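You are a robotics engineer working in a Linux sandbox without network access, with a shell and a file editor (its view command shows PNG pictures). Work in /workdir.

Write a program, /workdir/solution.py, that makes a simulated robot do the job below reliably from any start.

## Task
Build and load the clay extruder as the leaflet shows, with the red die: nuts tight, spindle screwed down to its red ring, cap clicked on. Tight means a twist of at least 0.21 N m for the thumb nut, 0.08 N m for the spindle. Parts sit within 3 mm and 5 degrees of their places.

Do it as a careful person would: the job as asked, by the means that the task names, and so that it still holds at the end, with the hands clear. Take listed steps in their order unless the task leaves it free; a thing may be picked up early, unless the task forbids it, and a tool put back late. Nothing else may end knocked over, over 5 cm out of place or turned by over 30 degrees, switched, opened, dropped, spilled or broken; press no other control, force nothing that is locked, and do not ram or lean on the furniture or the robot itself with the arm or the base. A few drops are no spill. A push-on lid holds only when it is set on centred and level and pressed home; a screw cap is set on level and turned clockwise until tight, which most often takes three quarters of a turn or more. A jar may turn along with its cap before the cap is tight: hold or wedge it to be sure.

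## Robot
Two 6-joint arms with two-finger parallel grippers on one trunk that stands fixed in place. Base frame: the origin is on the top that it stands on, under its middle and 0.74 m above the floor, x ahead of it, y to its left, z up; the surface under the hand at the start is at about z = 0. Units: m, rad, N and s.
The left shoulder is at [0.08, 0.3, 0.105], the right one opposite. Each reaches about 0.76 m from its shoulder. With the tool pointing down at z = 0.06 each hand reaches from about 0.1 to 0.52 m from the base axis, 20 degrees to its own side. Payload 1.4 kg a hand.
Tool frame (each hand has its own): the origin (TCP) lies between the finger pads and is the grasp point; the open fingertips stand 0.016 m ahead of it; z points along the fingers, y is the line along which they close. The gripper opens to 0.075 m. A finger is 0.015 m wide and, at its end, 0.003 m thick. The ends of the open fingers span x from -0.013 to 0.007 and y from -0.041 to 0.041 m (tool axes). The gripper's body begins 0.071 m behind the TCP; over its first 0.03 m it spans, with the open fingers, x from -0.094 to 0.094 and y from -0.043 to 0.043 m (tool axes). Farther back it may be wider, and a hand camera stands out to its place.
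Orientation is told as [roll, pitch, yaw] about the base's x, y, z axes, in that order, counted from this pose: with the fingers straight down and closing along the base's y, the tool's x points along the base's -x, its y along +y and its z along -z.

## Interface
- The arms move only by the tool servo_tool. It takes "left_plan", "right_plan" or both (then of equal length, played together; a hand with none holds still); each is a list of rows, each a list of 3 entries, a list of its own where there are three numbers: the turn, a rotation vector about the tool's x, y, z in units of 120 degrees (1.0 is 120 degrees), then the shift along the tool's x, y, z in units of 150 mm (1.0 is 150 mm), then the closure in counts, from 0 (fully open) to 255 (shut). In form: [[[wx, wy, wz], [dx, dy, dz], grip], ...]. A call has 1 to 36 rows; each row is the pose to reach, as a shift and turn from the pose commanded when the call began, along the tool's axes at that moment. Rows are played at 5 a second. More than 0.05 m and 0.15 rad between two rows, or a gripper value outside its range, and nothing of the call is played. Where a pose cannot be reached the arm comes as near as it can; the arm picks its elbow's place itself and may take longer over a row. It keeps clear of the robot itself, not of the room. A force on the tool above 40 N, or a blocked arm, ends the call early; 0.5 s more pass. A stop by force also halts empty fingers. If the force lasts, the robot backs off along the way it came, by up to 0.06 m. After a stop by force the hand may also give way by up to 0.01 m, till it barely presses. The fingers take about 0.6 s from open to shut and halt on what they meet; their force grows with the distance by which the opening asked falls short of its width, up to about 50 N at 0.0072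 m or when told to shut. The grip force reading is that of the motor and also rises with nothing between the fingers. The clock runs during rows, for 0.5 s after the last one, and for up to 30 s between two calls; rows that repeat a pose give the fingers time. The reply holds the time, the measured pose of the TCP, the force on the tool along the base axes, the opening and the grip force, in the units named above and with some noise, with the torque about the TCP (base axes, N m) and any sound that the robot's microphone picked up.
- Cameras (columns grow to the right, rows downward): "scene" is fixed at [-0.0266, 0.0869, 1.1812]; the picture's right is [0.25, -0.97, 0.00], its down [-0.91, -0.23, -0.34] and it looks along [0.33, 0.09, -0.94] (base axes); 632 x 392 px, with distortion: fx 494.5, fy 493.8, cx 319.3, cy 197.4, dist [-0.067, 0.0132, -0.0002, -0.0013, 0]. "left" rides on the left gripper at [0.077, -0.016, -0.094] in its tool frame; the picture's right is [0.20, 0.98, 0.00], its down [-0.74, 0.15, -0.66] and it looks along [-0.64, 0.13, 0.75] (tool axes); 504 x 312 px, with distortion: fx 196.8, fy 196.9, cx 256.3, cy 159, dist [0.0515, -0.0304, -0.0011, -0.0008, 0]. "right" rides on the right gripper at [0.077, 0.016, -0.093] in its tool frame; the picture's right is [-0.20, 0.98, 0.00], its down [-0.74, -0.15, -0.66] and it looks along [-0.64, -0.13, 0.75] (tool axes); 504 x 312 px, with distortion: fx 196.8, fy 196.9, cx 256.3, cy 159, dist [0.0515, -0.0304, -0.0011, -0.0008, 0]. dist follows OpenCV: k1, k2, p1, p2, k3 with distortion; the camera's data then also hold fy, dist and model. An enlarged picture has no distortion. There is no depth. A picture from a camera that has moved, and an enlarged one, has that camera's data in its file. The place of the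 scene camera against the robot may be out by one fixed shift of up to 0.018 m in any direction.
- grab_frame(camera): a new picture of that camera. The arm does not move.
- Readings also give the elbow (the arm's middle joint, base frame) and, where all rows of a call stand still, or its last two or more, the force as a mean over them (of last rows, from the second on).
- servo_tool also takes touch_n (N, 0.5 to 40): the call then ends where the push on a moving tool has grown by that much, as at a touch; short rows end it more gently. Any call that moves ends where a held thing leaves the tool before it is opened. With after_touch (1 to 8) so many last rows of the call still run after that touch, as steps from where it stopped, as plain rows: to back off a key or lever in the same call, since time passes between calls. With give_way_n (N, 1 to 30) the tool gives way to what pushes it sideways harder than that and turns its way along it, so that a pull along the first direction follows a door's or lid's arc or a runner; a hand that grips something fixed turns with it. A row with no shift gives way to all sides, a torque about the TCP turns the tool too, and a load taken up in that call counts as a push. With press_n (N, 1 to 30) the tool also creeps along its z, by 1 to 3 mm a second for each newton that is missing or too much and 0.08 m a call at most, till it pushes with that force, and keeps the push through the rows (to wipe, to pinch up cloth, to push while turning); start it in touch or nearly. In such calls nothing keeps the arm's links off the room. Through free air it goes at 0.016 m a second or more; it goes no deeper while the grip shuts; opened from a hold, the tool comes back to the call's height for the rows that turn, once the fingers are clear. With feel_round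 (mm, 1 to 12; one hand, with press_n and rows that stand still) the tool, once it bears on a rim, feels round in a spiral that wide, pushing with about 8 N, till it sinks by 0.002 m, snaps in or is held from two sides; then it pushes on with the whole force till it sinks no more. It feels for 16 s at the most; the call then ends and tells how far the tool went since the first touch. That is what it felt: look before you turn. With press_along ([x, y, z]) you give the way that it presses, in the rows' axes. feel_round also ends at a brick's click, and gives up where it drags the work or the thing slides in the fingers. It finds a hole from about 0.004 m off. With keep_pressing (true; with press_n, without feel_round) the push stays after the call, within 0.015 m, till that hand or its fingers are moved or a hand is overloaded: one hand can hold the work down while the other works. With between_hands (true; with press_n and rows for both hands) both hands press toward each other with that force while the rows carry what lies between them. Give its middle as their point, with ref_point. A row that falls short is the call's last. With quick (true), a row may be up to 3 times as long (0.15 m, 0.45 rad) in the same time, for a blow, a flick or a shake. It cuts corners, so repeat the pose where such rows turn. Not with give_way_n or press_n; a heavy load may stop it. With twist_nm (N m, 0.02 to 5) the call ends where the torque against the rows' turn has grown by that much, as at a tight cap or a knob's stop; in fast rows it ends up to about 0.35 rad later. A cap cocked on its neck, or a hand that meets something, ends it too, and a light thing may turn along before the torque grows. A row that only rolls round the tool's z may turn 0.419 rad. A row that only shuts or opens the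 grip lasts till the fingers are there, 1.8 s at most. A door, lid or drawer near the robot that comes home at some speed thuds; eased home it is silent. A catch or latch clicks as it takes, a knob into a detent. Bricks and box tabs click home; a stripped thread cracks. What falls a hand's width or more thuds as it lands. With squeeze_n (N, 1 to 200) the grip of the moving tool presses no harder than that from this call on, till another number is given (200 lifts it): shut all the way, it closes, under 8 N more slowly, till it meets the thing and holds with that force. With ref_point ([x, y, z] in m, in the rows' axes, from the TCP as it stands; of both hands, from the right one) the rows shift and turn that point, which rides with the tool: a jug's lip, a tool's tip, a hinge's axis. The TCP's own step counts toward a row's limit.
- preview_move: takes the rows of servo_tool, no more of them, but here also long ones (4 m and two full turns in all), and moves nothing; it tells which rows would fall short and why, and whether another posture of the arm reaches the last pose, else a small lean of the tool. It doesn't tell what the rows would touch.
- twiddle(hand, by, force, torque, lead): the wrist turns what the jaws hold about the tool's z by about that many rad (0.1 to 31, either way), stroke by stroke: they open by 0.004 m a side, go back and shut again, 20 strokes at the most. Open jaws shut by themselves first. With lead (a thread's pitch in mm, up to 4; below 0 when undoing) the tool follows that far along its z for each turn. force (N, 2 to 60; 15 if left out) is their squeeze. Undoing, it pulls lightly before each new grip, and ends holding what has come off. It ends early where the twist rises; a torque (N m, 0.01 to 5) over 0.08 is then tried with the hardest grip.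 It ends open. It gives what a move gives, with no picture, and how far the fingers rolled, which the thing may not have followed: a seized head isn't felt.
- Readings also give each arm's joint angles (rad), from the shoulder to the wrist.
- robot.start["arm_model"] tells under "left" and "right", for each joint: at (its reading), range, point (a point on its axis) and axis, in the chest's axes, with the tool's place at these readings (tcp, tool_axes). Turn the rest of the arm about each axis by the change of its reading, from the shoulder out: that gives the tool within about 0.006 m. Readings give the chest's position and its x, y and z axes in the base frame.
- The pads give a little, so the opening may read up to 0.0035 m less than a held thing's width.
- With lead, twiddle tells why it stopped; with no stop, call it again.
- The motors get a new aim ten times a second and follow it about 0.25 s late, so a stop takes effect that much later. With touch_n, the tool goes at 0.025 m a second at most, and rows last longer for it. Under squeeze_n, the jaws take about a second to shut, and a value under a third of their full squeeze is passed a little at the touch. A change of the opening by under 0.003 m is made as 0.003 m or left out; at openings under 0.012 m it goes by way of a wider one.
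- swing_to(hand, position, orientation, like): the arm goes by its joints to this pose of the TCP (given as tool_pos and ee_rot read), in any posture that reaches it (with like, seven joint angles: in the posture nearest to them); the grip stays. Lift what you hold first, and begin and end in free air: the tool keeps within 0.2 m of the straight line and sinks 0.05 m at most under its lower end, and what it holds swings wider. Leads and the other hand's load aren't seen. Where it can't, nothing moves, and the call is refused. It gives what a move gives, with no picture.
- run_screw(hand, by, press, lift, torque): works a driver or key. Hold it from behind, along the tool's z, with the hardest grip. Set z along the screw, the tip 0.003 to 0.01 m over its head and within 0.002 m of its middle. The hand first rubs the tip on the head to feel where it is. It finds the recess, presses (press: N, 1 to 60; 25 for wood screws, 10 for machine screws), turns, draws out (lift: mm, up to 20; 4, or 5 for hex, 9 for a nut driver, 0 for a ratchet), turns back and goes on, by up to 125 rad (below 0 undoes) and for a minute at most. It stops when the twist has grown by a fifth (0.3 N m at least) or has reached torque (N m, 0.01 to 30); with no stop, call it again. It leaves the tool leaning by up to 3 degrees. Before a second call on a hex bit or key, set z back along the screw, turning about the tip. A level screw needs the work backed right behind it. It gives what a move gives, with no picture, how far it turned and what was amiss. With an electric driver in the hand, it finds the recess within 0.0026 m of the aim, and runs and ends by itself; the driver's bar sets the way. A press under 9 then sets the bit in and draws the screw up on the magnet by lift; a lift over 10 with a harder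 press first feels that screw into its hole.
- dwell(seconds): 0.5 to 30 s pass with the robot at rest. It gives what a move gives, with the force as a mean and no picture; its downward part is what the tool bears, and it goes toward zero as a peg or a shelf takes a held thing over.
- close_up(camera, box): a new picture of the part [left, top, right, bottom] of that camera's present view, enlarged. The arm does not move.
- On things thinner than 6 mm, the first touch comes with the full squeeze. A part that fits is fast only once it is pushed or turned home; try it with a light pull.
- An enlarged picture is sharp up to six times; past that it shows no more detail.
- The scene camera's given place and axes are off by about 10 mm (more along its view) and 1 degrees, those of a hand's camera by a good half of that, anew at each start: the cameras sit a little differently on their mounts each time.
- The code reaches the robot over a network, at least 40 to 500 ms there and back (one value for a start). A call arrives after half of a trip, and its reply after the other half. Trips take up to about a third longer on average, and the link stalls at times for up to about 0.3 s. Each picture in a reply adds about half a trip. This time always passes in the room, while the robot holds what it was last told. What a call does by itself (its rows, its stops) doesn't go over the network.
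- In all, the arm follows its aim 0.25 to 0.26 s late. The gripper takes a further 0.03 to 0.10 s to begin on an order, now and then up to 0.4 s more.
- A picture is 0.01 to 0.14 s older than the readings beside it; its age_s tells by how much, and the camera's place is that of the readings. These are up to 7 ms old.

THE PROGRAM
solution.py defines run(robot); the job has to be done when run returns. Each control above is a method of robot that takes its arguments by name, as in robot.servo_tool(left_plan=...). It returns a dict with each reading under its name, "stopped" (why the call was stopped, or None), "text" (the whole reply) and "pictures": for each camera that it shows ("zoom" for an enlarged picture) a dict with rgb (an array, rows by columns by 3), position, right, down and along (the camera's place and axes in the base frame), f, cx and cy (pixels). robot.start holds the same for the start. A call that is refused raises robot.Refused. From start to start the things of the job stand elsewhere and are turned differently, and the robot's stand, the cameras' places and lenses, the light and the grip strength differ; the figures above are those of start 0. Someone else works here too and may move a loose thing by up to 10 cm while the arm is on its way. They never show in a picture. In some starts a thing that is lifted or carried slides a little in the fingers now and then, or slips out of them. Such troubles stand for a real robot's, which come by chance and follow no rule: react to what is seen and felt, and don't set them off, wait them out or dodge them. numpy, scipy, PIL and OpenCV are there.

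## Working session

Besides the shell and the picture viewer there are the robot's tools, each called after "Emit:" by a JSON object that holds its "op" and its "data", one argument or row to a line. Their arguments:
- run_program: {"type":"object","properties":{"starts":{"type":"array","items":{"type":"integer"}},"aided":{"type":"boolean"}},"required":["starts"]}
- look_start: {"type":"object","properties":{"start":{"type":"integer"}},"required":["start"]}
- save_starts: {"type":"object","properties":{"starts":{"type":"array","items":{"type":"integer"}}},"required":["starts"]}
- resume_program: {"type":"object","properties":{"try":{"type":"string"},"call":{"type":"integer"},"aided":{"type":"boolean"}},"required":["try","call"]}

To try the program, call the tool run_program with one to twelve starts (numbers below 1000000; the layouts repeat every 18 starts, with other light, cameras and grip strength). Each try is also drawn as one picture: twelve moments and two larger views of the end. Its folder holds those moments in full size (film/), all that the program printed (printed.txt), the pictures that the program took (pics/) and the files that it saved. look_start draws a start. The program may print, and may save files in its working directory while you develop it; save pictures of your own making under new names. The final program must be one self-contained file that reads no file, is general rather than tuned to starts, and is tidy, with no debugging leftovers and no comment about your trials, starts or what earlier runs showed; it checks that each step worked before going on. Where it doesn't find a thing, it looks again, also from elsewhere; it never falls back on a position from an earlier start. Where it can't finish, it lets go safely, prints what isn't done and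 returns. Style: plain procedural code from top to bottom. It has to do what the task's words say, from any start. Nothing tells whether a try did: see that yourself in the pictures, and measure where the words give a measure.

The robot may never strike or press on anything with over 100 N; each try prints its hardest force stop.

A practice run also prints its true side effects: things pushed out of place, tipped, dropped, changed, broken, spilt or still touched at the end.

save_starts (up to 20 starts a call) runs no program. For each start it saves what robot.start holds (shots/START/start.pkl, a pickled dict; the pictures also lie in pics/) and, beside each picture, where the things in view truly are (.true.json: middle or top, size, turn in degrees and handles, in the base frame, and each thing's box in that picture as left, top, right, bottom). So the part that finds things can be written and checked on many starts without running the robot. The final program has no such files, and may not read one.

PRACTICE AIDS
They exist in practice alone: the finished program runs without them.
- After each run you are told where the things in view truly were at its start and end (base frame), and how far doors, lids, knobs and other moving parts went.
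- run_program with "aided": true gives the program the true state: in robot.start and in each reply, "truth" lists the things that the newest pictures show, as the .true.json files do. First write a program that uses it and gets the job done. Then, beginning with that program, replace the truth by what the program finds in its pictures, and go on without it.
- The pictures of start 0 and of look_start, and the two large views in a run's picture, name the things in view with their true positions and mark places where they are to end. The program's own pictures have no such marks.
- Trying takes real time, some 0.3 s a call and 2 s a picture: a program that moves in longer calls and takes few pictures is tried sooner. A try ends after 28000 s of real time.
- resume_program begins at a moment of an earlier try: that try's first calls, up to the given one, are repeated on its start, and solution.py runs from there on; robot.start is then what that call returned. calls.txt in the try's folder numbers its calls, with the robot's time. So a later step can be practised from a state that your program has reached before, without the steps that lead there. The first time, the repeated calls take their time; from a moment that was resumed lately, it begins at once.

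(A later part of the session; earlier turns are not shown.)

```bash
cd /workdir && cat src/0* src/1_* src/2_* src/3_*
```

```text
"""Builds and loads the clay extruder.

The scene camera finds the parts and the hand camera calibrates the working arm on the stand. Each part is then
measured by its outline, picked, measured again in the hand, set in its place by sight and touch, and checked.
Poses are 4 x 4 matrices in metres; the shapes of things are given in millimetres.
"""
import cv2
import numpy as np
from numpy.linalg import inv as inverse, norm
from scipy.ndimage import gaussian_filter1d
from scipy.optimize import least_squares
from scipy.sparse.csgraph import dijkstra
from scipy.spatial import ConvexHull
from scipy.spatial.transform import Rotation


class Setback(Exception):
    """A step did not work; the text says what was seen or felt."""


# ---------------------------------------------------------------- poses

def shift(x=0., y=0., z=0.):
    pose = np.eye(4)
    pose[:3, 3] = x, y, z
    return pose


def spin(axis, angle):
    """Turns about the x, y or z axis (0, 1, 2) for one angle or an array of them."""
    pose = np.zeros(np.shape(angle) + (4, 4)) + np.eye(4)
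    i, j = (axis + 1) % 3, (axis + 2) % 3
    pose[..., i, i] = pose[..., j, j] = np.cos(angle)
    pose[..., j, i] = np.sin(angle)
    pose[..., i, j] = -np.sin(angle)
    return pose


def frame(position=(0, 0, 0), turn=(0, 0, 0)):
    pose = shift(*position)
    pose[:3, :3] = Rotation.from_rotvec(turn).as_matrix()
    return pose


def rotvec(pose):
    return Rotation.from_matrix(pose[..., :3, :3].reshape(-1, 3, 3)).as_rotvec().reshape(pose.shape[:-2] + (3,))


def apply(pose, points):
    return np.asarray(points, float) @ pose[:3, :3].T + pose[:3, 3]


def nudged(pose, change, pivot):
    """The pose shifted by change[:3] and turned by change[3:] about the pivot."""
    return frame(pivot + change[:3], change[3:]) @ shift(*-pivot) @ pose


def heading(pose):
    return np.arctan2(pose[1, 0], pose[0, 0])


def wrapped(angle, period=2 * np.pi):
    return (angle + period / 2) % period - period / 2
# ---------------------------------------------------------------- shapes

COLOURS = dict(table=(190, 165, 125), red=(182, 74, 58), steel=(150, 146, 140), mirror=(140, 126, 106),
               clay=(125, 116, 104), white=(200, 193, 175), blue=(60, 90, 101), black=(60, 60, 58),
               brass=(150, 112, 33), orange=(215, 125, 55), hole=(70, 60, 48), finger=(50, 48, 45),
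               green=(55, 140, 80), yellow=(215, 180, 50), wood=(175, 135, 85))


def solid(colour, points, radius=0.):
    """A convex solid. For clearances it counts as its bounding box with corners of that radius."""
    points = np.array(points, float) / 1000
    hull, low, high = ConvexHull(points), points.min(0), points.max(0)
    return dict(colour=colour, points=points[hull.vertices], planes=np.unique(hull.equations.round(6), axis=0),
                middle=(low + high) / 2, half=(high - low) / 2, radius=radius / 1000)


def lathe(colour, profile, x=0, y=0, sides=36, phase=0):
    """Solid of revolution from (radius, height) pairs."""
    angles = np.arange(sides) * 2 * np.pi / sides + phase
    return solid(colour, [(x + r * np.cos(a), y + r * np.sin(a), z) for r, z in profile for a in angles], max(profile)[0])


def rod(colour, radius, low, high, x=0, y=0, bevel=0, foot=0):
    return lathe(colour, [(radius - foot, low), (radius, low + foot), (radius, high - bevel), (radius - bevel, high)], x, y)


def disc(colour, radius, height, x=0, y=0, sides=36, phase=0):
    return lathe(colour, [(radius, height - .1), (radius, height + .05)], x, y, sides, phase)


def slab(colour, half_x, half_y, low, high, bevel=0):
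    return solid(colour, [(i * (half_x - cut), j * (half_y - cut), z) for i in (-1, 1) for j in (-1, 1)
                          for cut, z in ((0, low), (0, high - bevel), (bevel, high))])


def die_shape(colour):
    return [rod(colour, 28, 0, 10, bevel=1), rod(colour, 22.5, 10, 16, bevel=1.5)]


def post_shape(y):
    return [rod('blue', 11, 5.5, 39.5, 0, y), rod('mirror', 7.5, 50.3, 166.3, 0, y), disc('steel', 7.5, 166.3, 0, y),
            rod('steel', 4, 166.3, 196.3, 0, y, bevel=1.3)] + [disc('steel', 6.6, 11.7, x, y * 1.332, 6, np.pi / 6) for x in (-42, 42)]


POST = .056
SHAPES = {
    'stand': [slab('blue', 55, 88, 0, 5.5), slab('blue', 37.8, 71.8, 39.5, 50.3)] + post_shape(56) + post_shape(-56),
    'die': die_shape('red'),
    'barrel': [rod('table', 28.5, 0, 84.9), disc('steel', 28.5, 85), disc('hole', 23.5, 85.05)],
    'slug': [rod('clay', 21, 0, 30, bevel=3, foot=3)],
    'piston': [rod('white', 22.6, 0, 18), rod('steel', 11, 18, 36, bevel=1.5)],
    'crosshead': [slab('blue', 73, 16, 0, 14, bevel=1)],
    'nut': [rod('brass', 14.65, 5, 16), rod('brass', 9, 0, 5)],
    'spindle': [rod('steel', 6, 18, 58), rod('steel', 6, 0, 14, foot=1.5), rod('red', 6.1, 14, 18), rod('steel', 14, 58, 72),
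                rod('steel', 6, 72, 91), rod('steel', 4, 91, 101, bevel=1)],
    'handle': [rod('black', 14, 0, 18), slab('black', 52, 5.8, 2.3, 16)] + [rod('black', 9.9, 0, 18, x, 0, 2, 2) for x in (-52, 52)],
    'cap': [rod('orange', 11, 0, 17, bevel=2.5)],
    'green die': die_shape('green'),
    'yellow die': die_shape('yellow'),
    'block': [slab('wood', 35, 35, 0, 34), disc('hole', 6.5, 34)],
    'bag': [slab('clay', 70, 120, 0, 85, bevel=10)],
    'leaflet': [slab('white', 4, 215, 0, 325)]}
FINGER = [(16, -6, 6, 2.5), (-11, -28, 6, 7), (-50, -60, 5, 25), (-70, -90, 5, 25)]  # z, x from, x to, thickness
LYING = {'spindle': shift(z=.0125) @ spin(1, np.radians(82)) @ shift(z=-.0505)}
SYMMETRY = {'stand': np.pi, 'crosshead': np.pi, 'handle': np.pi, 'spindle': 2 * np.pi, 'block': np.pi / 2, 'bag': np.pi}


def corners(shape):
    return np.vstack([part['points'] for part in shape])


def hand_shape(gap):
    body = solid('finger', [(x, y, z) for x in (-94, 8) for y in (-55, 55) for z in (-101, -70)])
    return [body] + [solid('finger', [(x, side * (500 * gap + y), z) for z, low, high, thick in FINGER for x in (low, high)
                                      for y in (0, thick)]) for side in (-1, 1)]
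# ---------------------------------------------------------------- fitting outlines to pictures

def tint(rgb):
    """Two chroma channels and a weak lightness channel; their differences do not depend on the light."""
    return np.log(np.asarray(rgb, np.float32) + 10) @ np.array([[1, 0, .1], [-1, -1, .1], [0, 1, .1]], np.float32)


TINTS = {name: tint(rgb) for name, rgb in COLOURS.items()}


def axes_of(picture):
    pose = shift(*picture['position'])
    pose[:3, :3] = Rotation.from_matrix(np.array([picture[axis] for axis in ('right', 'down', 'along')]).T).as_matrix()
    return pose


def make_view(picture, pose):
    smooth = cv2.GaussianBlur(np.asarray(picture['rgb'], np.float32), (0, 0), 1.)
    return dict(smooth=smooth, tint=tint(smooth), pose=pose, f=picture['f'], centre=np.array([picture['cx'], picture['cy']]),
                size=np.array(smooth.shape[1::-1]))


def pixels(view, points):
    local = apply(inverse(view['pose']), points)
    return view['centre'] + view['f'] * local[..., :2] / np.maximum(local[..., 2:], 1e-3)


def rays(view, pixel):
    flat = (np.asarray(pixel, float) - view['centre']) / view['f']
    return np.concatenate([flat, np.ones_like(flat[..., :1])], -1) @ view['pose'][:3, :3].T


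def first_hit(view, pixel, bodies):
    """Depth and colour name of what the bodies (solids, pose) show at these pixels."""
    depth = np.full(len(pixel), np.inf)
    colour = np.full(len(pixel), 'table', dtype=object)
    way = rays(view, pixel)
    for solids, pose in bodies:
        eye, local = apply(inverse(pose), view['pose'][:3, 3]), way @ pose[:3, :3]
        for part in solids:
            slope = local @ part['planes'][:, :3].T
            reach = -(part['planes'] @ np.append(eye, 1)) / np.where(slope == 0, 1e-12, slope)
            enter = np.where(slope < 0, reach, 0).max(1)
            hit = (enter < np.where(slope >= 0, reach, np.inf).min(1)) & (enter < depth)
            depth[hit], colour[hit] = enter[hit], part['colour']
    return depth, colour


def outline(view, solids, pose, others, spacing=4):
    """Visible outline points of a body, their normals in the picture and the step of tint across them."""
    points, normals, own = [], [], []
    for part in solids:
        if apply(inverse(view['pose']) @ pose, part['points'])[:, 2].min() < .01:
            continue
        flat = pixels(view, apply(pose, part['points']))
        loop = cv2.convexHull(flat.astype(np.float32), returnPoints=False)[:, 0]
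        sides = flat[np.roll(loop, -1)] - flat[loop]
        ends = np.cumsum(norm(sides, axis=1))
        at = np.arange(spacing / 2, ends[-1], spacing)
        i = np.searchsorted(ends, at)
        length = norm(sides[i], axis=1)
        share = ((ends[i] - at) / length)[:, None]
        points.append(share * part['points'][loop[i]] + (1 - share) * part['points'][np.roll(loop, -1)[i]])
        normals.append(sides[i][:, ::-1] * [1, -1] / length[:, None])
        own += [part['colour']] * len(i)
    if not own:
        return np.zeros((0, 3)), np.zeros((0, 2)), np.zeros((0, 3))
    points, normals, own = np.vstack(points), np.vstack(normals), np.array(own, dtype=object)
    flat = pixels(view, apply(pose, points))
    keep = ((flat > 6) & (flat < view['size'] - 7)).all(1)
    points, normals, own, flat = points[keep], normals[keep], own[keep], flat[keep]
    bodies = [(solids, pose)] + list(others)
    depth, inner = first_hit(view, flat - .3 * normals, bodies)
    _, outer = first_hit(view, flat + .3 * normals, bodies)
    _, deeper = first_hit(view, flat - 3 * normals, bodies)
    _, farther = first_hit(view, flat + 3 * normals, bodies)
    step = np.array([TINTS[a] - TINTS[b] for a, b in zip(inner, outer)]).reshape(-1, 3)
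    keep = (inner == own) & (inner == deeper) & (outer == farther) & (norm(step, axis=1) > .13)
    keep &= depth > apply(inverse(view['pose']) @ pose, points)[:, 2] - .006
    return points[keep], normals[keep], step[keep]


def sample(image, pixel):
    pixel = pixel.astype(np.float32)
    return cv2.remap(image, pixel[..., 0], pixel[..., 1], cv2.INTER_LINEAR, borderMode=cv2.BORDER_REPLICATE)


def likeness(seen, step):
    """How well the seen steps of tint match the expected ones, 0 to 1."""
    size = norm(step, axis=-1)
    along = (seen * step).sum(-1) / size
    across = np.sqrt(np.maximum((seen ** 2).sum(-1) - along ** 2, 0))
    return np.clip((along - .6 * across) / (.6 * size), 0, 1)


def best_shift(view, flat, normals, step, reach):
    """The shift in the picture that lays an outline best on the edges there."""
    pick = slice(None, None, max(1, len(flat) // 120))
    flat, normals, step = flat[pick], normals[pick], step[pick]
    axis = np.linspace(-reach, reach, 2 * int(min(reach / 2, 25)) + 1)
    shifts = np.stack(np.meshgrid(axis, axis), -1).reshape(-1, 1, 2)
    gap = max(3, 1.2 * (axis[1] - axis[0]))
    seen = sample(view['tint'], flat - gap * normals + shifts) - sample(view['tint'], flat + gap * normals + shifts)
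    score = likeness(seen, step).mean(1) - .03 * (shifts[:, 0] ** 2).sum(1) / reach ** 2
    return shifts[score.argmax(), 0], score.max()


def edges_near(view, flat, normals, step, reach):
    """Offsets along the normals to the edges within reach, and their likeness to the expected edge."""
    offsets = np.arange(-reach - 4, reach + 5)
    line = flat[:, None] + offsets[:, None] * normals[:, None]
    colours, tints = sample(view['smooth'], line), sample(view['tint'], line)
    slope = norm(colours[:, 2:] - colours[:, :-2], axis=-1)
    before, here, after = slope[:, 2:-4], slope[:, 3:-3], slope[:, 4:-2]
    peak = (here > before) & (here >= after) & (here > 3)
    fine = .5 * (before - after) / np.minimum(before - 2 * here + after, -1e-6)
    seen = (tints[:, :-8] + tints[:, 2:-6] - tints[:, 6:-2] - tints[:, 8:]) / 2
    return offsets[4:-4] + np.clip(fine, -.5, .5), likeness(seen, step[:, None]) * peak


def fit(view, solids, guess, spread, others=(), search=0., pivot=None):
    """Pose of a body from its outline. spread: prior errors (3 shifts, 3 turns) or their covariance."""
    pivot = apply(guess, corners(solids).mean(0)) if pivot is None else pivot
    prior = inverse(np.diag(np.square(spread)) if np.ndim(spread) == 1 else spread)
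    change, found = np.zeros(6), dict(pose=guess, score=0., count=0, weight=prior)
    distance = apply(inverse(view['pose']), pivot)[2]
    stages = [(14, (8, 6, 4, 3)), (6, (3, 2, 1.5)), (4, (1.5, 1.2, 1.2))]
    for stage, (reach, widths) in enumerate(stages):
        pose = nudged(guess, change, pivot)
        points, normals, step = outline(view, solids, pose, others)
        if len(points) < 12:
            return found
        flat = pixels(view, apply(pose, points))
        if stage == 0 and search:
            flat = flat + best_shift(view, flat, normals, step, max(6, search * view['f'] / abs(distance)))[0]
        offsets, match = edges_near(view, flat, normals, step, reach)
        rows = np.arange(len(points))
        now = np.zeros(len(points))
        for width in widths:
            vote = match * np.exp(-.5 * ((offsets - now[:, None]) / width) ** 2)
            best = vote.argmax(1)
            weight = vote[rows, best] * (match[rows, best] > .15) / (2.5 * width ** 2)
            for _ in range(2):
                moved = [pixels(view, apply(nudged(guess, change + d, pivot), points)) for d in np.eye(7, 6, -1) * 1e-5]
                along = ((np.array(moved) - flat) * normals).sum(-1)
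                slope = (along[1:] - along[0]).T / 1e-5
                total = slope.T @ (weight[:, None] * slope) + prior
                update = np.linalg.solve(total, slope.T @ (weight * (offsets[rows, best] - along[0])) - prior @ change)
                change = change + update
                now = along[0] + slope @ update
    miss = offsets[rows, best] - now
    good = (match[rows, best] > .25) & (abs(miss) < 1.5)
    return dict(pose=nudged(guess, change, pivot), score=good.mean(), count=good.sum(), weight=total, change=change,
                points=points, normals=normals, good=good, seen=flat + offsets[rows, best][:, None] * normals, miss=miss)cat: 'src/0*': No such file or directory
```

```bash
cd /workdir && cat src/4_* src/5_* src/6_*
```

```text
# ---------------------------------------------------------------- the arm's kinematics and errors

LOW = np.array([-2.5, -1.536, .035, -1.536, -1.536, -2.059])
HIGH = np.array([2.5, 2.059, 3.054, 1.536, 1.536, 2.059])
UPPER_ARM, FOREARM, WRIST, HAND = .264, (.245, 0, .06), .074, (-.044, 0, -.1663)
DOWNWARD = np.diag([-1., 1, -1, 1])
LEFT_CAMERA = dict(position=(.077, -.016, -.093), right=(.2032, .9791, .0009), down=(-.7384, .1539, -.6566),
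                   along=(-.643, .1328, .7542))
# What the readings do not show, as (typical value, spread); the calibration estimates it.
ERRORS = dict(offset=([0] * 6, [.002] + [.04] * 5), mount=([0] * 6, [.008, .008, .012] + [.008] * 3),
              base=([0, 0, -.003, 0, -.015, 0], [1e-5, 1e-5, .004, .005, .006, 1e-5]),
              sag=([.001, .002, .007, .014], [.001, .001, .003, .006]), slack=([.003] * 4, [.002] * 4),
              play=([0] * 6, [.002, 1e-5, 1e-5, 1e-5, .001, .001]), stand=([0] * 3, [.05, .05, .1]))


def links(joints):
    """Frames of the upper arm, the forearm, the wrist and the tool, from the arm's foot."""
    q = np.moveaxis(np.asarray(joints), -1, 0)
    upper = spin(2, q[0]) @ shift(.02) @ spin(1, q[1])
    fore = upper @ shift(z=UPPER_ARM) @ spin(1, q[2] - np.pi / 2)
    wrist = fore @ shift(*FOREARM) @ spin(1, q[3] - np.pi / 2)
    return upper, fore, wrist, wrist @ shift(z=-WRIST) @ spin(0, q[4]) @ spin(2, q[5]) @ shift(*HAND) @ DOWNWARD


def base_of(arm):
    return arm['foot'] @ frame(*np.split(arm['errors']['base'], 2))


def tool_at(arm, joints):
    return base_of(arm) @ links(joints)[3]


def solve_links(tool):
    """Joint angles for one tool pose from the arm's foot, or an array of them; NaN where the arm is too short."""
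    hand = tool @ DOWNWARD @ inverse(shift(*HAND))
    x, y, z = np.moveaxis(hand[..., :3, 3], -1, 0)
    yaw = np.arctan2(y, x)
    local = spin(2, -yaw) @ hand
    pitch = np.arctan2(local[..., 0, 2], local[..., 2, 2])
    out, up = np.hypot(x, y) - .02 + WRIST * np.sin(pitch), z + WRIST * np.cos(pitch)
    fore = norm(FOREARM)
    cosine = (out ** 2 + up ** 2 - UPPER_ARM ** 2 - fore ** 2) / (2 * UPPER_ARM * fore)
    bend = np.arccos(np.where(abs(cosine) < 1, cosine, np.nan))
    shoulder = np.arctan2(out, up) - np.arctan2(fore * np.sin(bend), UPPER_ARM + fore * cosine)
    elbow = bend + np.arctan2(FOREARM[2], FOREARM[0])
    return np.stack([yaw, shoulder, elbow, wrapped(pitch + np.pi - shoulder - elbow),
                     -np.arcsin(np.clip(local[..., 1, 2], -1, 1)), np.arctan2(local[..., 1, 0], local[..., 1, 1])], -1)


def joints_for(arm, tool):
    return solve_links(inverse(base_of(arm)) @ tool)


def jacobian(joints):
    """Shift and turn of the TCP, in base axes, for each radian of each joint."""
    tools = links(joints + np.eye(7, 6, -1) * 1e-6)[3]
    return np.c_[tools[1:, :3, 3] - tools[0, :3, 3], rotvec(tools[1:] @ inverse(tools[0]))].T / 1e-6


def bending(arm, joints):
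    """How far the true joints lie from the motors: fixed offsets, and sag and slack under the arm's weight."""
    upper, fore, wrist, tool = links(joints)
    outward = spin(2, np.asarray(joints)[..., 0])[..., :3, 0]
    mass = (tool @ [-.04, 0, -.11, 1])[..., :3]
    shoulder, elbow, pitch, hand = [(point * outward).sum(-1) for point in (upper[..., :3, 3], fore[..., :3, 3], wrist[..., :3, 3], mass)]
    sideways = (np.cross(mass - (wrist @ [0, 0, -WRIST, 1])[..., :3], [0, 0, -1]) * wrist[..., :3, 0]).sum(-1)
    torque = 9.8 * np.stack([1.2 * elbow + .9 * (pitch + hand) - 3 * shoulder, .9 * (pitch + hand - 2 * elbow),
                             .9 * (hand - pitch), .7 * sideways], -1)
    bend = np.zeros(np.shape(joints)) + arm['errors']['offset']
    bend[..., 1:5] += torque * arm['errors']['sag'] + np.tanh(torque / .05) * arm['errors']['slack']
    return bend


def true_joints(arm, motor_angles, way):
    return motor_angles + bending(arm, motor_angles) + arm['errors']['play'] * way


def motors_for(arm, joints):
    return joints - bending(arm, joints - arm['errors']['offset'])


def leeway(arm, joints):
    """Distance to the nearest joint limit, negative where the joints cannot be reached."""
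    angles = joints - arm['errors']['offset']
    return np.nan_to_num(np.minimum(angles - LOW, HIGH - angles).min(-1), nan=-1.)


def mount_of(arm):
    mount = axes_of(LEFT_CAMERA)
    if arm['hand'] == 'right':
        mount = np.diag([1, -1, 1, 1]) @ mount @ np.diag([-1, 1, 1, 1])
    return mount @ frame(*np.split(arm['errors']['mount'], 2))


def reading(arm, name):
    return np.array(arm['reply'][arm['hand'] + '_' + name])


def motors(arm):
    """The motors' angles; they follow from the tool's reading more finely than they are read themselves."""
    q, side = reading(arm, 'joint angles'), np.sign(arm['foot'][1, 3])
    coarse = np.array([-side * q[0], q[1], q[3], q[4], side * (q[5] - np.pi / 2), side * q[6]])
    tool = frame(reading(arm, 'tool_pos'), Rotation.from_euler('xyz', reading(arm, 'ee_rot')).as_rotvec()) @ DOWNWARD
    fine = solve_links(inverse(arm['foot']) @ tool)
    return fine if abs(fine - coarse).max() < .006 else coarse


def joints_now(arm):
    return true_joints(arm, motors(arm), arm['way'])


def tool_now(arm):
    return tool_at(arm, joints_now(arm))
# ---------------------------------------------------------------- moving the soft joints

STICTION = np.array([6, 15, 15, 18, 15, 13]) / 1000
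DROOP = np.array([-1, -3, 0, -1, 0, 0]) / 1000


def new_arm(robot, hand):
    arm = dict(robot=robot, hand=hand, foot=shift(.06, .3 if hand == 'left' else -.3, .105), reply=robot.start, grip=0,
               way=np.zeros(6), errors={name: np.array(value, float) for name, (value, _) in ERRORS.items()},
               lenses=robot.start['pictures'], scene=axes_of(robot.start['pictures']['scene']), things=[], held=None,
               bare=np.zeros((0, 3)), dice=np.random.default_rng(0))
    anchor(arm)
    return arm


def call(arm, control, **arguments):
    """Uses one of the robot's controls, keeps its readings and notes which way each motor last turned."""
    before = motors(arm)
    arm['reply'] = getattr(arm['robot'], control)(**arguments)
    arm['way'] = np.clip(arm['way'] + (motors(arm) - before) / .002, -1, 1)
    return arm['reply']


def anchor(arm):
    """Makes the commanded pose known by commanding the place where the arm stands."""
    arm['aim'] = np.clip(motors(arm), LOW + .01, HIGH - .01)
    tool = arm['foot'] @ links(arm['aim'])[3]
    angles = Rotation.from_matrix((tool @ DOWNWARD)[:3, :3]).as_euler('xyz')
    call(arm, 'swing_to', hand=arm['hand'], position=tool[:3, 3].tolist(), orientation=angles.tolist())


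def divide(start, goal, step=.04, turn=.12):
    """Evenly spaced joint rows from start to goal with no more than this shift and turn of the tool in each."""
    ends = links(np.linspace(start, goal, 21))[3]
    moves = inverse(ends[:-1]) @ ends[1:]
    count = 20 * max(norm(moves[:, :3, 3], axis=1).max() / step, norm(rotvec(moves), axis=1).max() / turn)
    return list(np.linspace(start, goal, int(count) + 2)[1:])


def play(arm, aims, **options):
    """Plays rows of motor angles. Returns why the arm stopped early, or None."""
    aims = list(np.clip(aims, LOW + .002, HIGH - .002))
    aims = [row for a, b in zip([arm['aim']] + aims, aims) for row in divide(a, b, .049, .148)]
    for first in range(0, len(aims), 36):
        batch = aims[first:first + 36]
        moves = inverse(links(arm['aim'])[3]) @ links(batch)[3]
        rows = [[(rotvec(move) / np.radians(120)).tolist(), (move[:3, 3] / .15).tolist(), arm['grip']] for move in moves]
        reply = call(arm, 'servo_tool', **{arm['hand'] + '_plan': rows}, **options)
        arm['aim'] = batch[-1]
        stopped = reply['stopped'] or ('out of reach' if 'out of reach' in reply['text'] else None)
        if stopped:
            anchor(arm)
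            return stopped
    return None


def follow(arm, path, **options):
    """Moves the motors along a path, leading each joint by its stiction so that it arrives."""
    path = np.array([motors(arm)] + list(path))
    steps = np.diff(path, axis=0)
    ahead = np.sign(path[-1] - path[0]) * (abs(path[-1] - path[0]) > .0015)
    aims = list(path[1:] + np.where(abs(steps) > .002, np.sign(steps), ahead) * STICTION)
    return play(arm, np.array(aims + [aims[-1], path[-1]]) + DROOP, **options)


def between(start, goal, step=.01):
    """Tool poses along the straight line from start to goal."""
    turn = rotvec(inverse(start) @ goal)
    count = int(max(norm(goal[:3, 3] - start[:3, 3]) / step, norm(turn) / .1)) + 1
    return np.array([shift(*(goal - start)[:3, 3] * share) @ start @ frame(turn=turn * share) for share in np.linspace(0, 1, count + 1)[1:]])


def aims_for(arm, tools):
    joints = joints_for(arm, np.array(tools))
    if leeway(arm, joints).min() < -.02:
        raise Setback('a pose is out of reach')
    return motors_for(arm, joints)


def glide(arm, goal, step=.01, **options):
    """Moves the tool in a straight line."""
    return follow(arm, aims_for(arm, between(tool_now(arm), goal, step)), **options)


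def settle(arm, goal, tolerance=.0007, tries=7):
    """Repeats a move until the fingertips stand at the goal, to twice the tolerance in height."""
    for _ in range(tries):
        tool = tool_now(arm)
        if norm((tool - goal)[:3] @ [0, 0, .016, 1] * [1, 1, .5]) < tolerance and norm(rotvec(inverse(goal) @ tool)) < .012:
            break
        follow(arm, aims_for(arm, [goal]))


def set_gap(arm, gap, **options):
    """Opens or shuts the fingers. Returns the gap that they reach."""
    arm['grip'] = int(np.clip(round(255 * (1 - gap / .075)), 0, 255))
    play(arm, [arm['aim']] * 3, **options)
    return reading(arm, 'finger_gap')
# ---------------------------------------------------------------- finding things on the table

COUNTS = {'stand': 1, 'die': 1, 'green die': 1, 'yellow die': 1, 'cap': 1, 'nut': 2, 'crosshead': 1, 'handle': 1,
          'block': 1, 'bag': 1, 'barrel': 1, 'piston': 1, 'slug': 2, 'spindle': 1}
CELL = .0025
GRID = np.stack(np.meshgrid(np.arange(.02, .8, CELL), np.arange(-1, 1, CELL), indexing='ij'), -1)


def camera_pose(arm, camera):
    return arm['scene'] if camera == 'scene' else tool_now(arm) @ mount_of(arm)


def look(arm, camera, points=None, margin=0.):
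    """An enlarged view of these points and a margin in metres round them, or the whole view. None if out of sight."""
    lens, pose = arm['lenses'][camera], camera_pose(arm, camera)
    size = np.array(np.shape(lens['rgb'])[1::-1])
    middle, half = size / 2, size / 2
    if points is not None:
        local = apply(inverse(pose), points)
        if local[:, 2].min() < .01:
            return None
        flat = np.clip(local[:, :2] / local[:, 2:], -1.4, 1.4)
        radial = np.polyval([*lens.get('dist', [0, 0])[1::-1], 1], (flat ** 2).sum(1, keepdims=True))
        flat = flat * radial * lens['f'] + [lens['cx'], lens['cy']]
        middle = (flat.min(0) + flat.max(0)) / 2
        if (middle < 0).any() or (middle > size).any():
            return None
        half = size / 2 * np.clip(((np.ptp(flat, axis=0) + 2 * margin * lens['f'] / local[:, 2].mean()) / size).max(), 1 / 6, 1)
        middle = np.clip(middle, half, size - half)
    box = np.r_[middle - half, middle + half].round().astype(int).tolist()
    return make_view(arm['robot'].close_up(camera=camera, box=box)['pictures']['zoom'], pose)


def likelihood(tints, colour):
    """How much these tints, counted from the table's, speak for a colour, 0 to 1."""
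    table = np.exp(-.5 * ((tints / [.05, .06, .12]) ** 2).sum(-1))
    if colour == 'table':
        return table / (table + .1)
    expected = TINTS[colour] - TINTS['table']
    chroma, lightness = .04 + .17 * norm(expected[:2]), .15 if colour in ('steel', 'mirror', 'brass') else .075
    own = np.exp(-.5 * (((tints - expected) / [chroma, chroma, lightness]) ** 2).sum(-1))
    return own / (own + table + .1)


def plan_view(view, height):
    """The view's tints laid on the grid at this height, counted from the table's; far off where nothing is seen."""
    flat = pixels(view, np.dstack([GRID, np.full(GRID.shape[:2], height)]))
    seen = ((flat > 0) & (flat < view['size'] - 1)).all(-1)
    tints = sample(view['tint'], np.clip(flat, -1, 9999))
    table = seen & (abs(GRID - [.35, 0]) < [.25, .6]).all(-1)
    return np.where(seen[..., None], tints - np.median(tints[table], 0) if table.any() else 9, 9)


def footprint(kind, pose):
    """The colours that a thing shows from above, cell by cell, and the height at which it shows most."""
    reach = int(norm(apply(pose, corners(SHAPES[kind]))[:, :2], axis=1).max() / CELL) + 6
    cells = np.stack(np.meshgrid(*[np.arange(-reach, reach + 1)] * 2, indexing='ij'), -1)
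    above = dict(pose=shift(z=10) @ spin(0, np.pi), f=10 / CELL, centre=np.zeros(2))
    depth, colour = first_hit(above, cells.reshape(-1, 2) * [1, -1], [(SHAPES[kind], pose)])
    return colour.reshape(cells.shape[:2]), 10 - np.median(depth[np.isfinite(depth)])


def candidates(view, kind, count, taken):
    """The likeliest poses of a kind of thing, by its colours and its shape from above, with bare table round it."""
    lying = LYING.get(kind, np.eye(4))
    colours, height = footprint(kind, lying)
    tints = plan_view(view, height)
    body = (colours != 'table').astype(np.uint8)
    masks = {name: colours == name for name in set(colours.ravel()) if (colours == name).sum() > 8}
    masks['table'] = cv2.dilate(body, np.ones((11, 11))) - cv2.dilate(body, np.ones((5, 5)))
    chances = {name: np.float32(likelihood(tints, name)) for name in masks}
    yaws, scores = np.arange(0, SYMMETRY.get(kind, .1), np.radians(10)), []
    for yaw in yaws:
        turn = cv2.getRotationMatrix2D((len(body) // 2,) * 2, np.degrees(yaw), 1)
        sums = {name: cv2.filter2D(chances[name], -1, cv2.warpAffine(np.float32(mask), turn, body.shape),
                                   borderType=cv2.BORDER_CONSTANT) for name, mask in masks.items()}
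        scores.append(sums.pop('table') / masks['table'].sum() * sum(sums.values()) / body.sum())
    best, found = np.max(scores, 0) * ~taken, []
    while len(found) < count and best.max() > .12:
        cell = np.unravel_index(best.argmax(), best.shape)
        found.append(shift(*GRID[cell]) @ spin(2, yaws[np.argmax([score[cell] for score in scores])]) @ lying)
        best[norm(GRID - GRID[cell], axis=-1) < .025] = 0
    return found


def agreement(view, solids, pose, others=()):
    """How well a body's colours at this pose match the view, 0 to 1; NaN if it is mostly hidden."""
    flat = pixels(view, apply(pose, corners(solids)))
    room = .3 * np.ptp(flat, axis=0).max()
    low, high = np.maximum(flat.min(0) - room, 0), np.minimum(flat.max(0) + room, view['size'] - 1)
    spots = np.stack(np.meshgrid(*np.linspace(low, high, 40).T), -1).reshape(-1, 2)
    (depth, colour), (hiding, _) = first_hit(view, spots, [(solids, pose)]), first_hit(view, spots, others)
    own, table = (colour != 'table') & (depth < hiding), np.isinf(depth) & np.isinf(hiding)
    inside = ((flat > 0) & (flat < view['size'])).all(1).mean()
    if own.sum() * inside < max(10, .45 * np.isfinite(depth).sum()) or table.sum() < 10:
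        return np.nan
    tints = sample(view['tint'], spots[None])[0]
    strange = norm((tints - TINTS['table']) * [1, 1, .3], axis=1)
    tints = tints - np.median(tints[table & (strange <= np.median(strange[table]))], 0)
    return sum(likelihood(tints[own & (colour == name)], name).sum() for name in set(colour[own])) / own.sum()


def bodies(things, but=None):
    return [(SHAPES[thing['kind']], thing['pose']) for thing in things if thing is not but]


def in_view(arm, camera, but=None):
    """The bodies that may hide a thing from this camera or stand behind it."""
    known = bodies([thing for thing in arm['things'] if thing['kind'] not in ('leaflet', 'bag')], but)
    if camera == 'scene':
        return known
    return known + [(hand_shape(reading(arm, 'finger_gap')), tool_now(arm))]


def slot_along_y(view, pose):
    """The die's pose, turned so that its y axis runs along the slot: the darkest line across the boss."""
    poses = pose @ spin(2, np.radians(np.arange(-90, 90, 1.)))
    line = [(x, y, .016) for x in (-.0015, 0, .0015) for y in np.linspace(-.012, .012, 25)]
    lightness = sample(view['smooth'], np.array([pixels(view, apply(turned, line)) for turned in poses])).mean((1, 2))
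    return poses[gaussian_filter1d(lightness, 4, mode='wrap').argmin()]


def measure(arm, camera, kind, guess, doubt, but=None):
    """Fits a thing that stands on the table within doubt of the guess. Returns its pose and the quality (0 to 1, or NaN)."""
    shape, others = SHAPES[kind], in_view(arm, camera, but)
    view = look(arm, camera, apply(guess, corners(shape)), doubt + .008)
    if view is None:
        return guess, np.nan
    height = .015 if camera == 'scene' else .002
    spread = [doubt + .002, doubt + .002, height, .01, .01, .15 if kind in SYMMETRY else 1e-3]
    found = fit(view, shape, guess, spread, others, search=doubt)
    found = fit(view, shape, found['pose'], spread, others, search=.003)
    pose = slot_along_y(view, found['pose']) if kind == 'die' else found['pose']
    return pose, found['score'] * agreement(view, shape, pose, others) * min(1, found['count'] / 25)


def on_table(arm, camera, kind, pose):
    """The pose moved along the line of sight until the thing rests on the table."""
    lying, eye = LYING.get(kind, np.eye(4)), camera_pose(arm, camera)[:3, 3]
    foot = pose @ inverse(lying)
    place = eye + (foot[:3, 3] - eye) * eye[2] / (eye[2] - foot[2, 3])
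    return shift(*place) @ spin(2, heading(foot)) @ lying


def covered(things):
    """The cells of the grid that these things cover."""
    taken = np.zeros(GRID.shape[:2], np.uint8)
    for solids, pose in bodies(things):
        cells = (apply(pose, corners(solids))[:, :2] - GRID[0, 0]) / CELL
        cv2.fillConvexPoly(taken, cv2.convexHull(np.int32(cells[:, ::-1])), 1)
    return taken > 0


def find_leaflet(view):
    """The leaflet leans back from the nearest long side of the largest white patch."""
    white = np.uint8((likelihood(plan_view(view, 0), 'white') > .4) & (GRID[..., 0] > .3))
    patches = cv2.findContours(cv2.dilate(white, np.ones((3, 3))), cv2.RETR_EXTERNAL, cv2.CHAIN_APPROX_SIMPLE)[0]
    if not patches:
        return []
    loop = cv2.approxPolyDP(cv2.convexHull(max(patches, key=cv2.contourArea)), 4, True)[:, 0]
    loop = GRID[loop[:, 1], loop[:, 0]]
    sides = [(a, b) for a, b in zip(loop, np.roll(loop, 1, 0)) if .2 < norm(a - b) < .5]
    if not sides:
        return []
    a, b = min(sides, key=lambda side: side[0][0] + side[1][0])
    yaw = wrapped(np.arctan2(*(b - a)[::-1]) + np.pi / 2, np.pi)
    return [dict(kind='leaflet', pose=shift(*(a + b) / 2) @ spin(2, yaw) @ spin(1, np.radians(35)))]


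def bare_table(view):
    """Points of the table that this view shows with nothing near them."""
    bare = cv2.blur(np.float32(likelihood(plan_view(view, 0), 'table') > .5), (28, 28))[::8, ::8] > .93
    return np.c_[GRID[::8, ::8][bare], np.zeros(bare.sum())]


def missing(arm):
    kinds = [thing['kind'] for thing in arm['things']]
    return {kind: count - kinds.count(kind) for kind, count in COUNTS.items() if kinds.count(kind) < count}


def scan(arm, camera):
    """Adds to the list of things those that are missing from it and that this camera shows now."""
    view = look(arm, camera)
    if camera == 'scene':
        arm['bare'] = np.vstack([arm['bare'], bare_table(view)])
        if not any(thing['kind'] == 'leaflet' for thing in arm['things']):
            arm['things'] += find_leaflet(view)
    for kind, count in missing(arm).items():
        found = []
        for guess in candidates(view, kind, count + 3, covered(arm['things'])):
            pose, quality = measure(arm, camera, kind, guess, .03 if kind in ('stand', 'bag') else .01)
            found.append((np.nan_to_num(quality), dict(kind=kind, pose=on_table(arm, camera, kind, pose))))
            if sum(quality > .45 for quality, _ in found) >= count:
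                break
        for quality, thing in sorted(found, key=lambda item: -item[0]):
            cell = np.clip(((thing['pose'][:2, 3] - GRID[0, 0]) / CELL).astype(int), 0, np.array(GRID.shape[:2]) - 1)
            if quality > .27 and kind in missing(arm) and not covered(arm['things'])[tuple(cell)]:
                arm['things'].append(thing)
```

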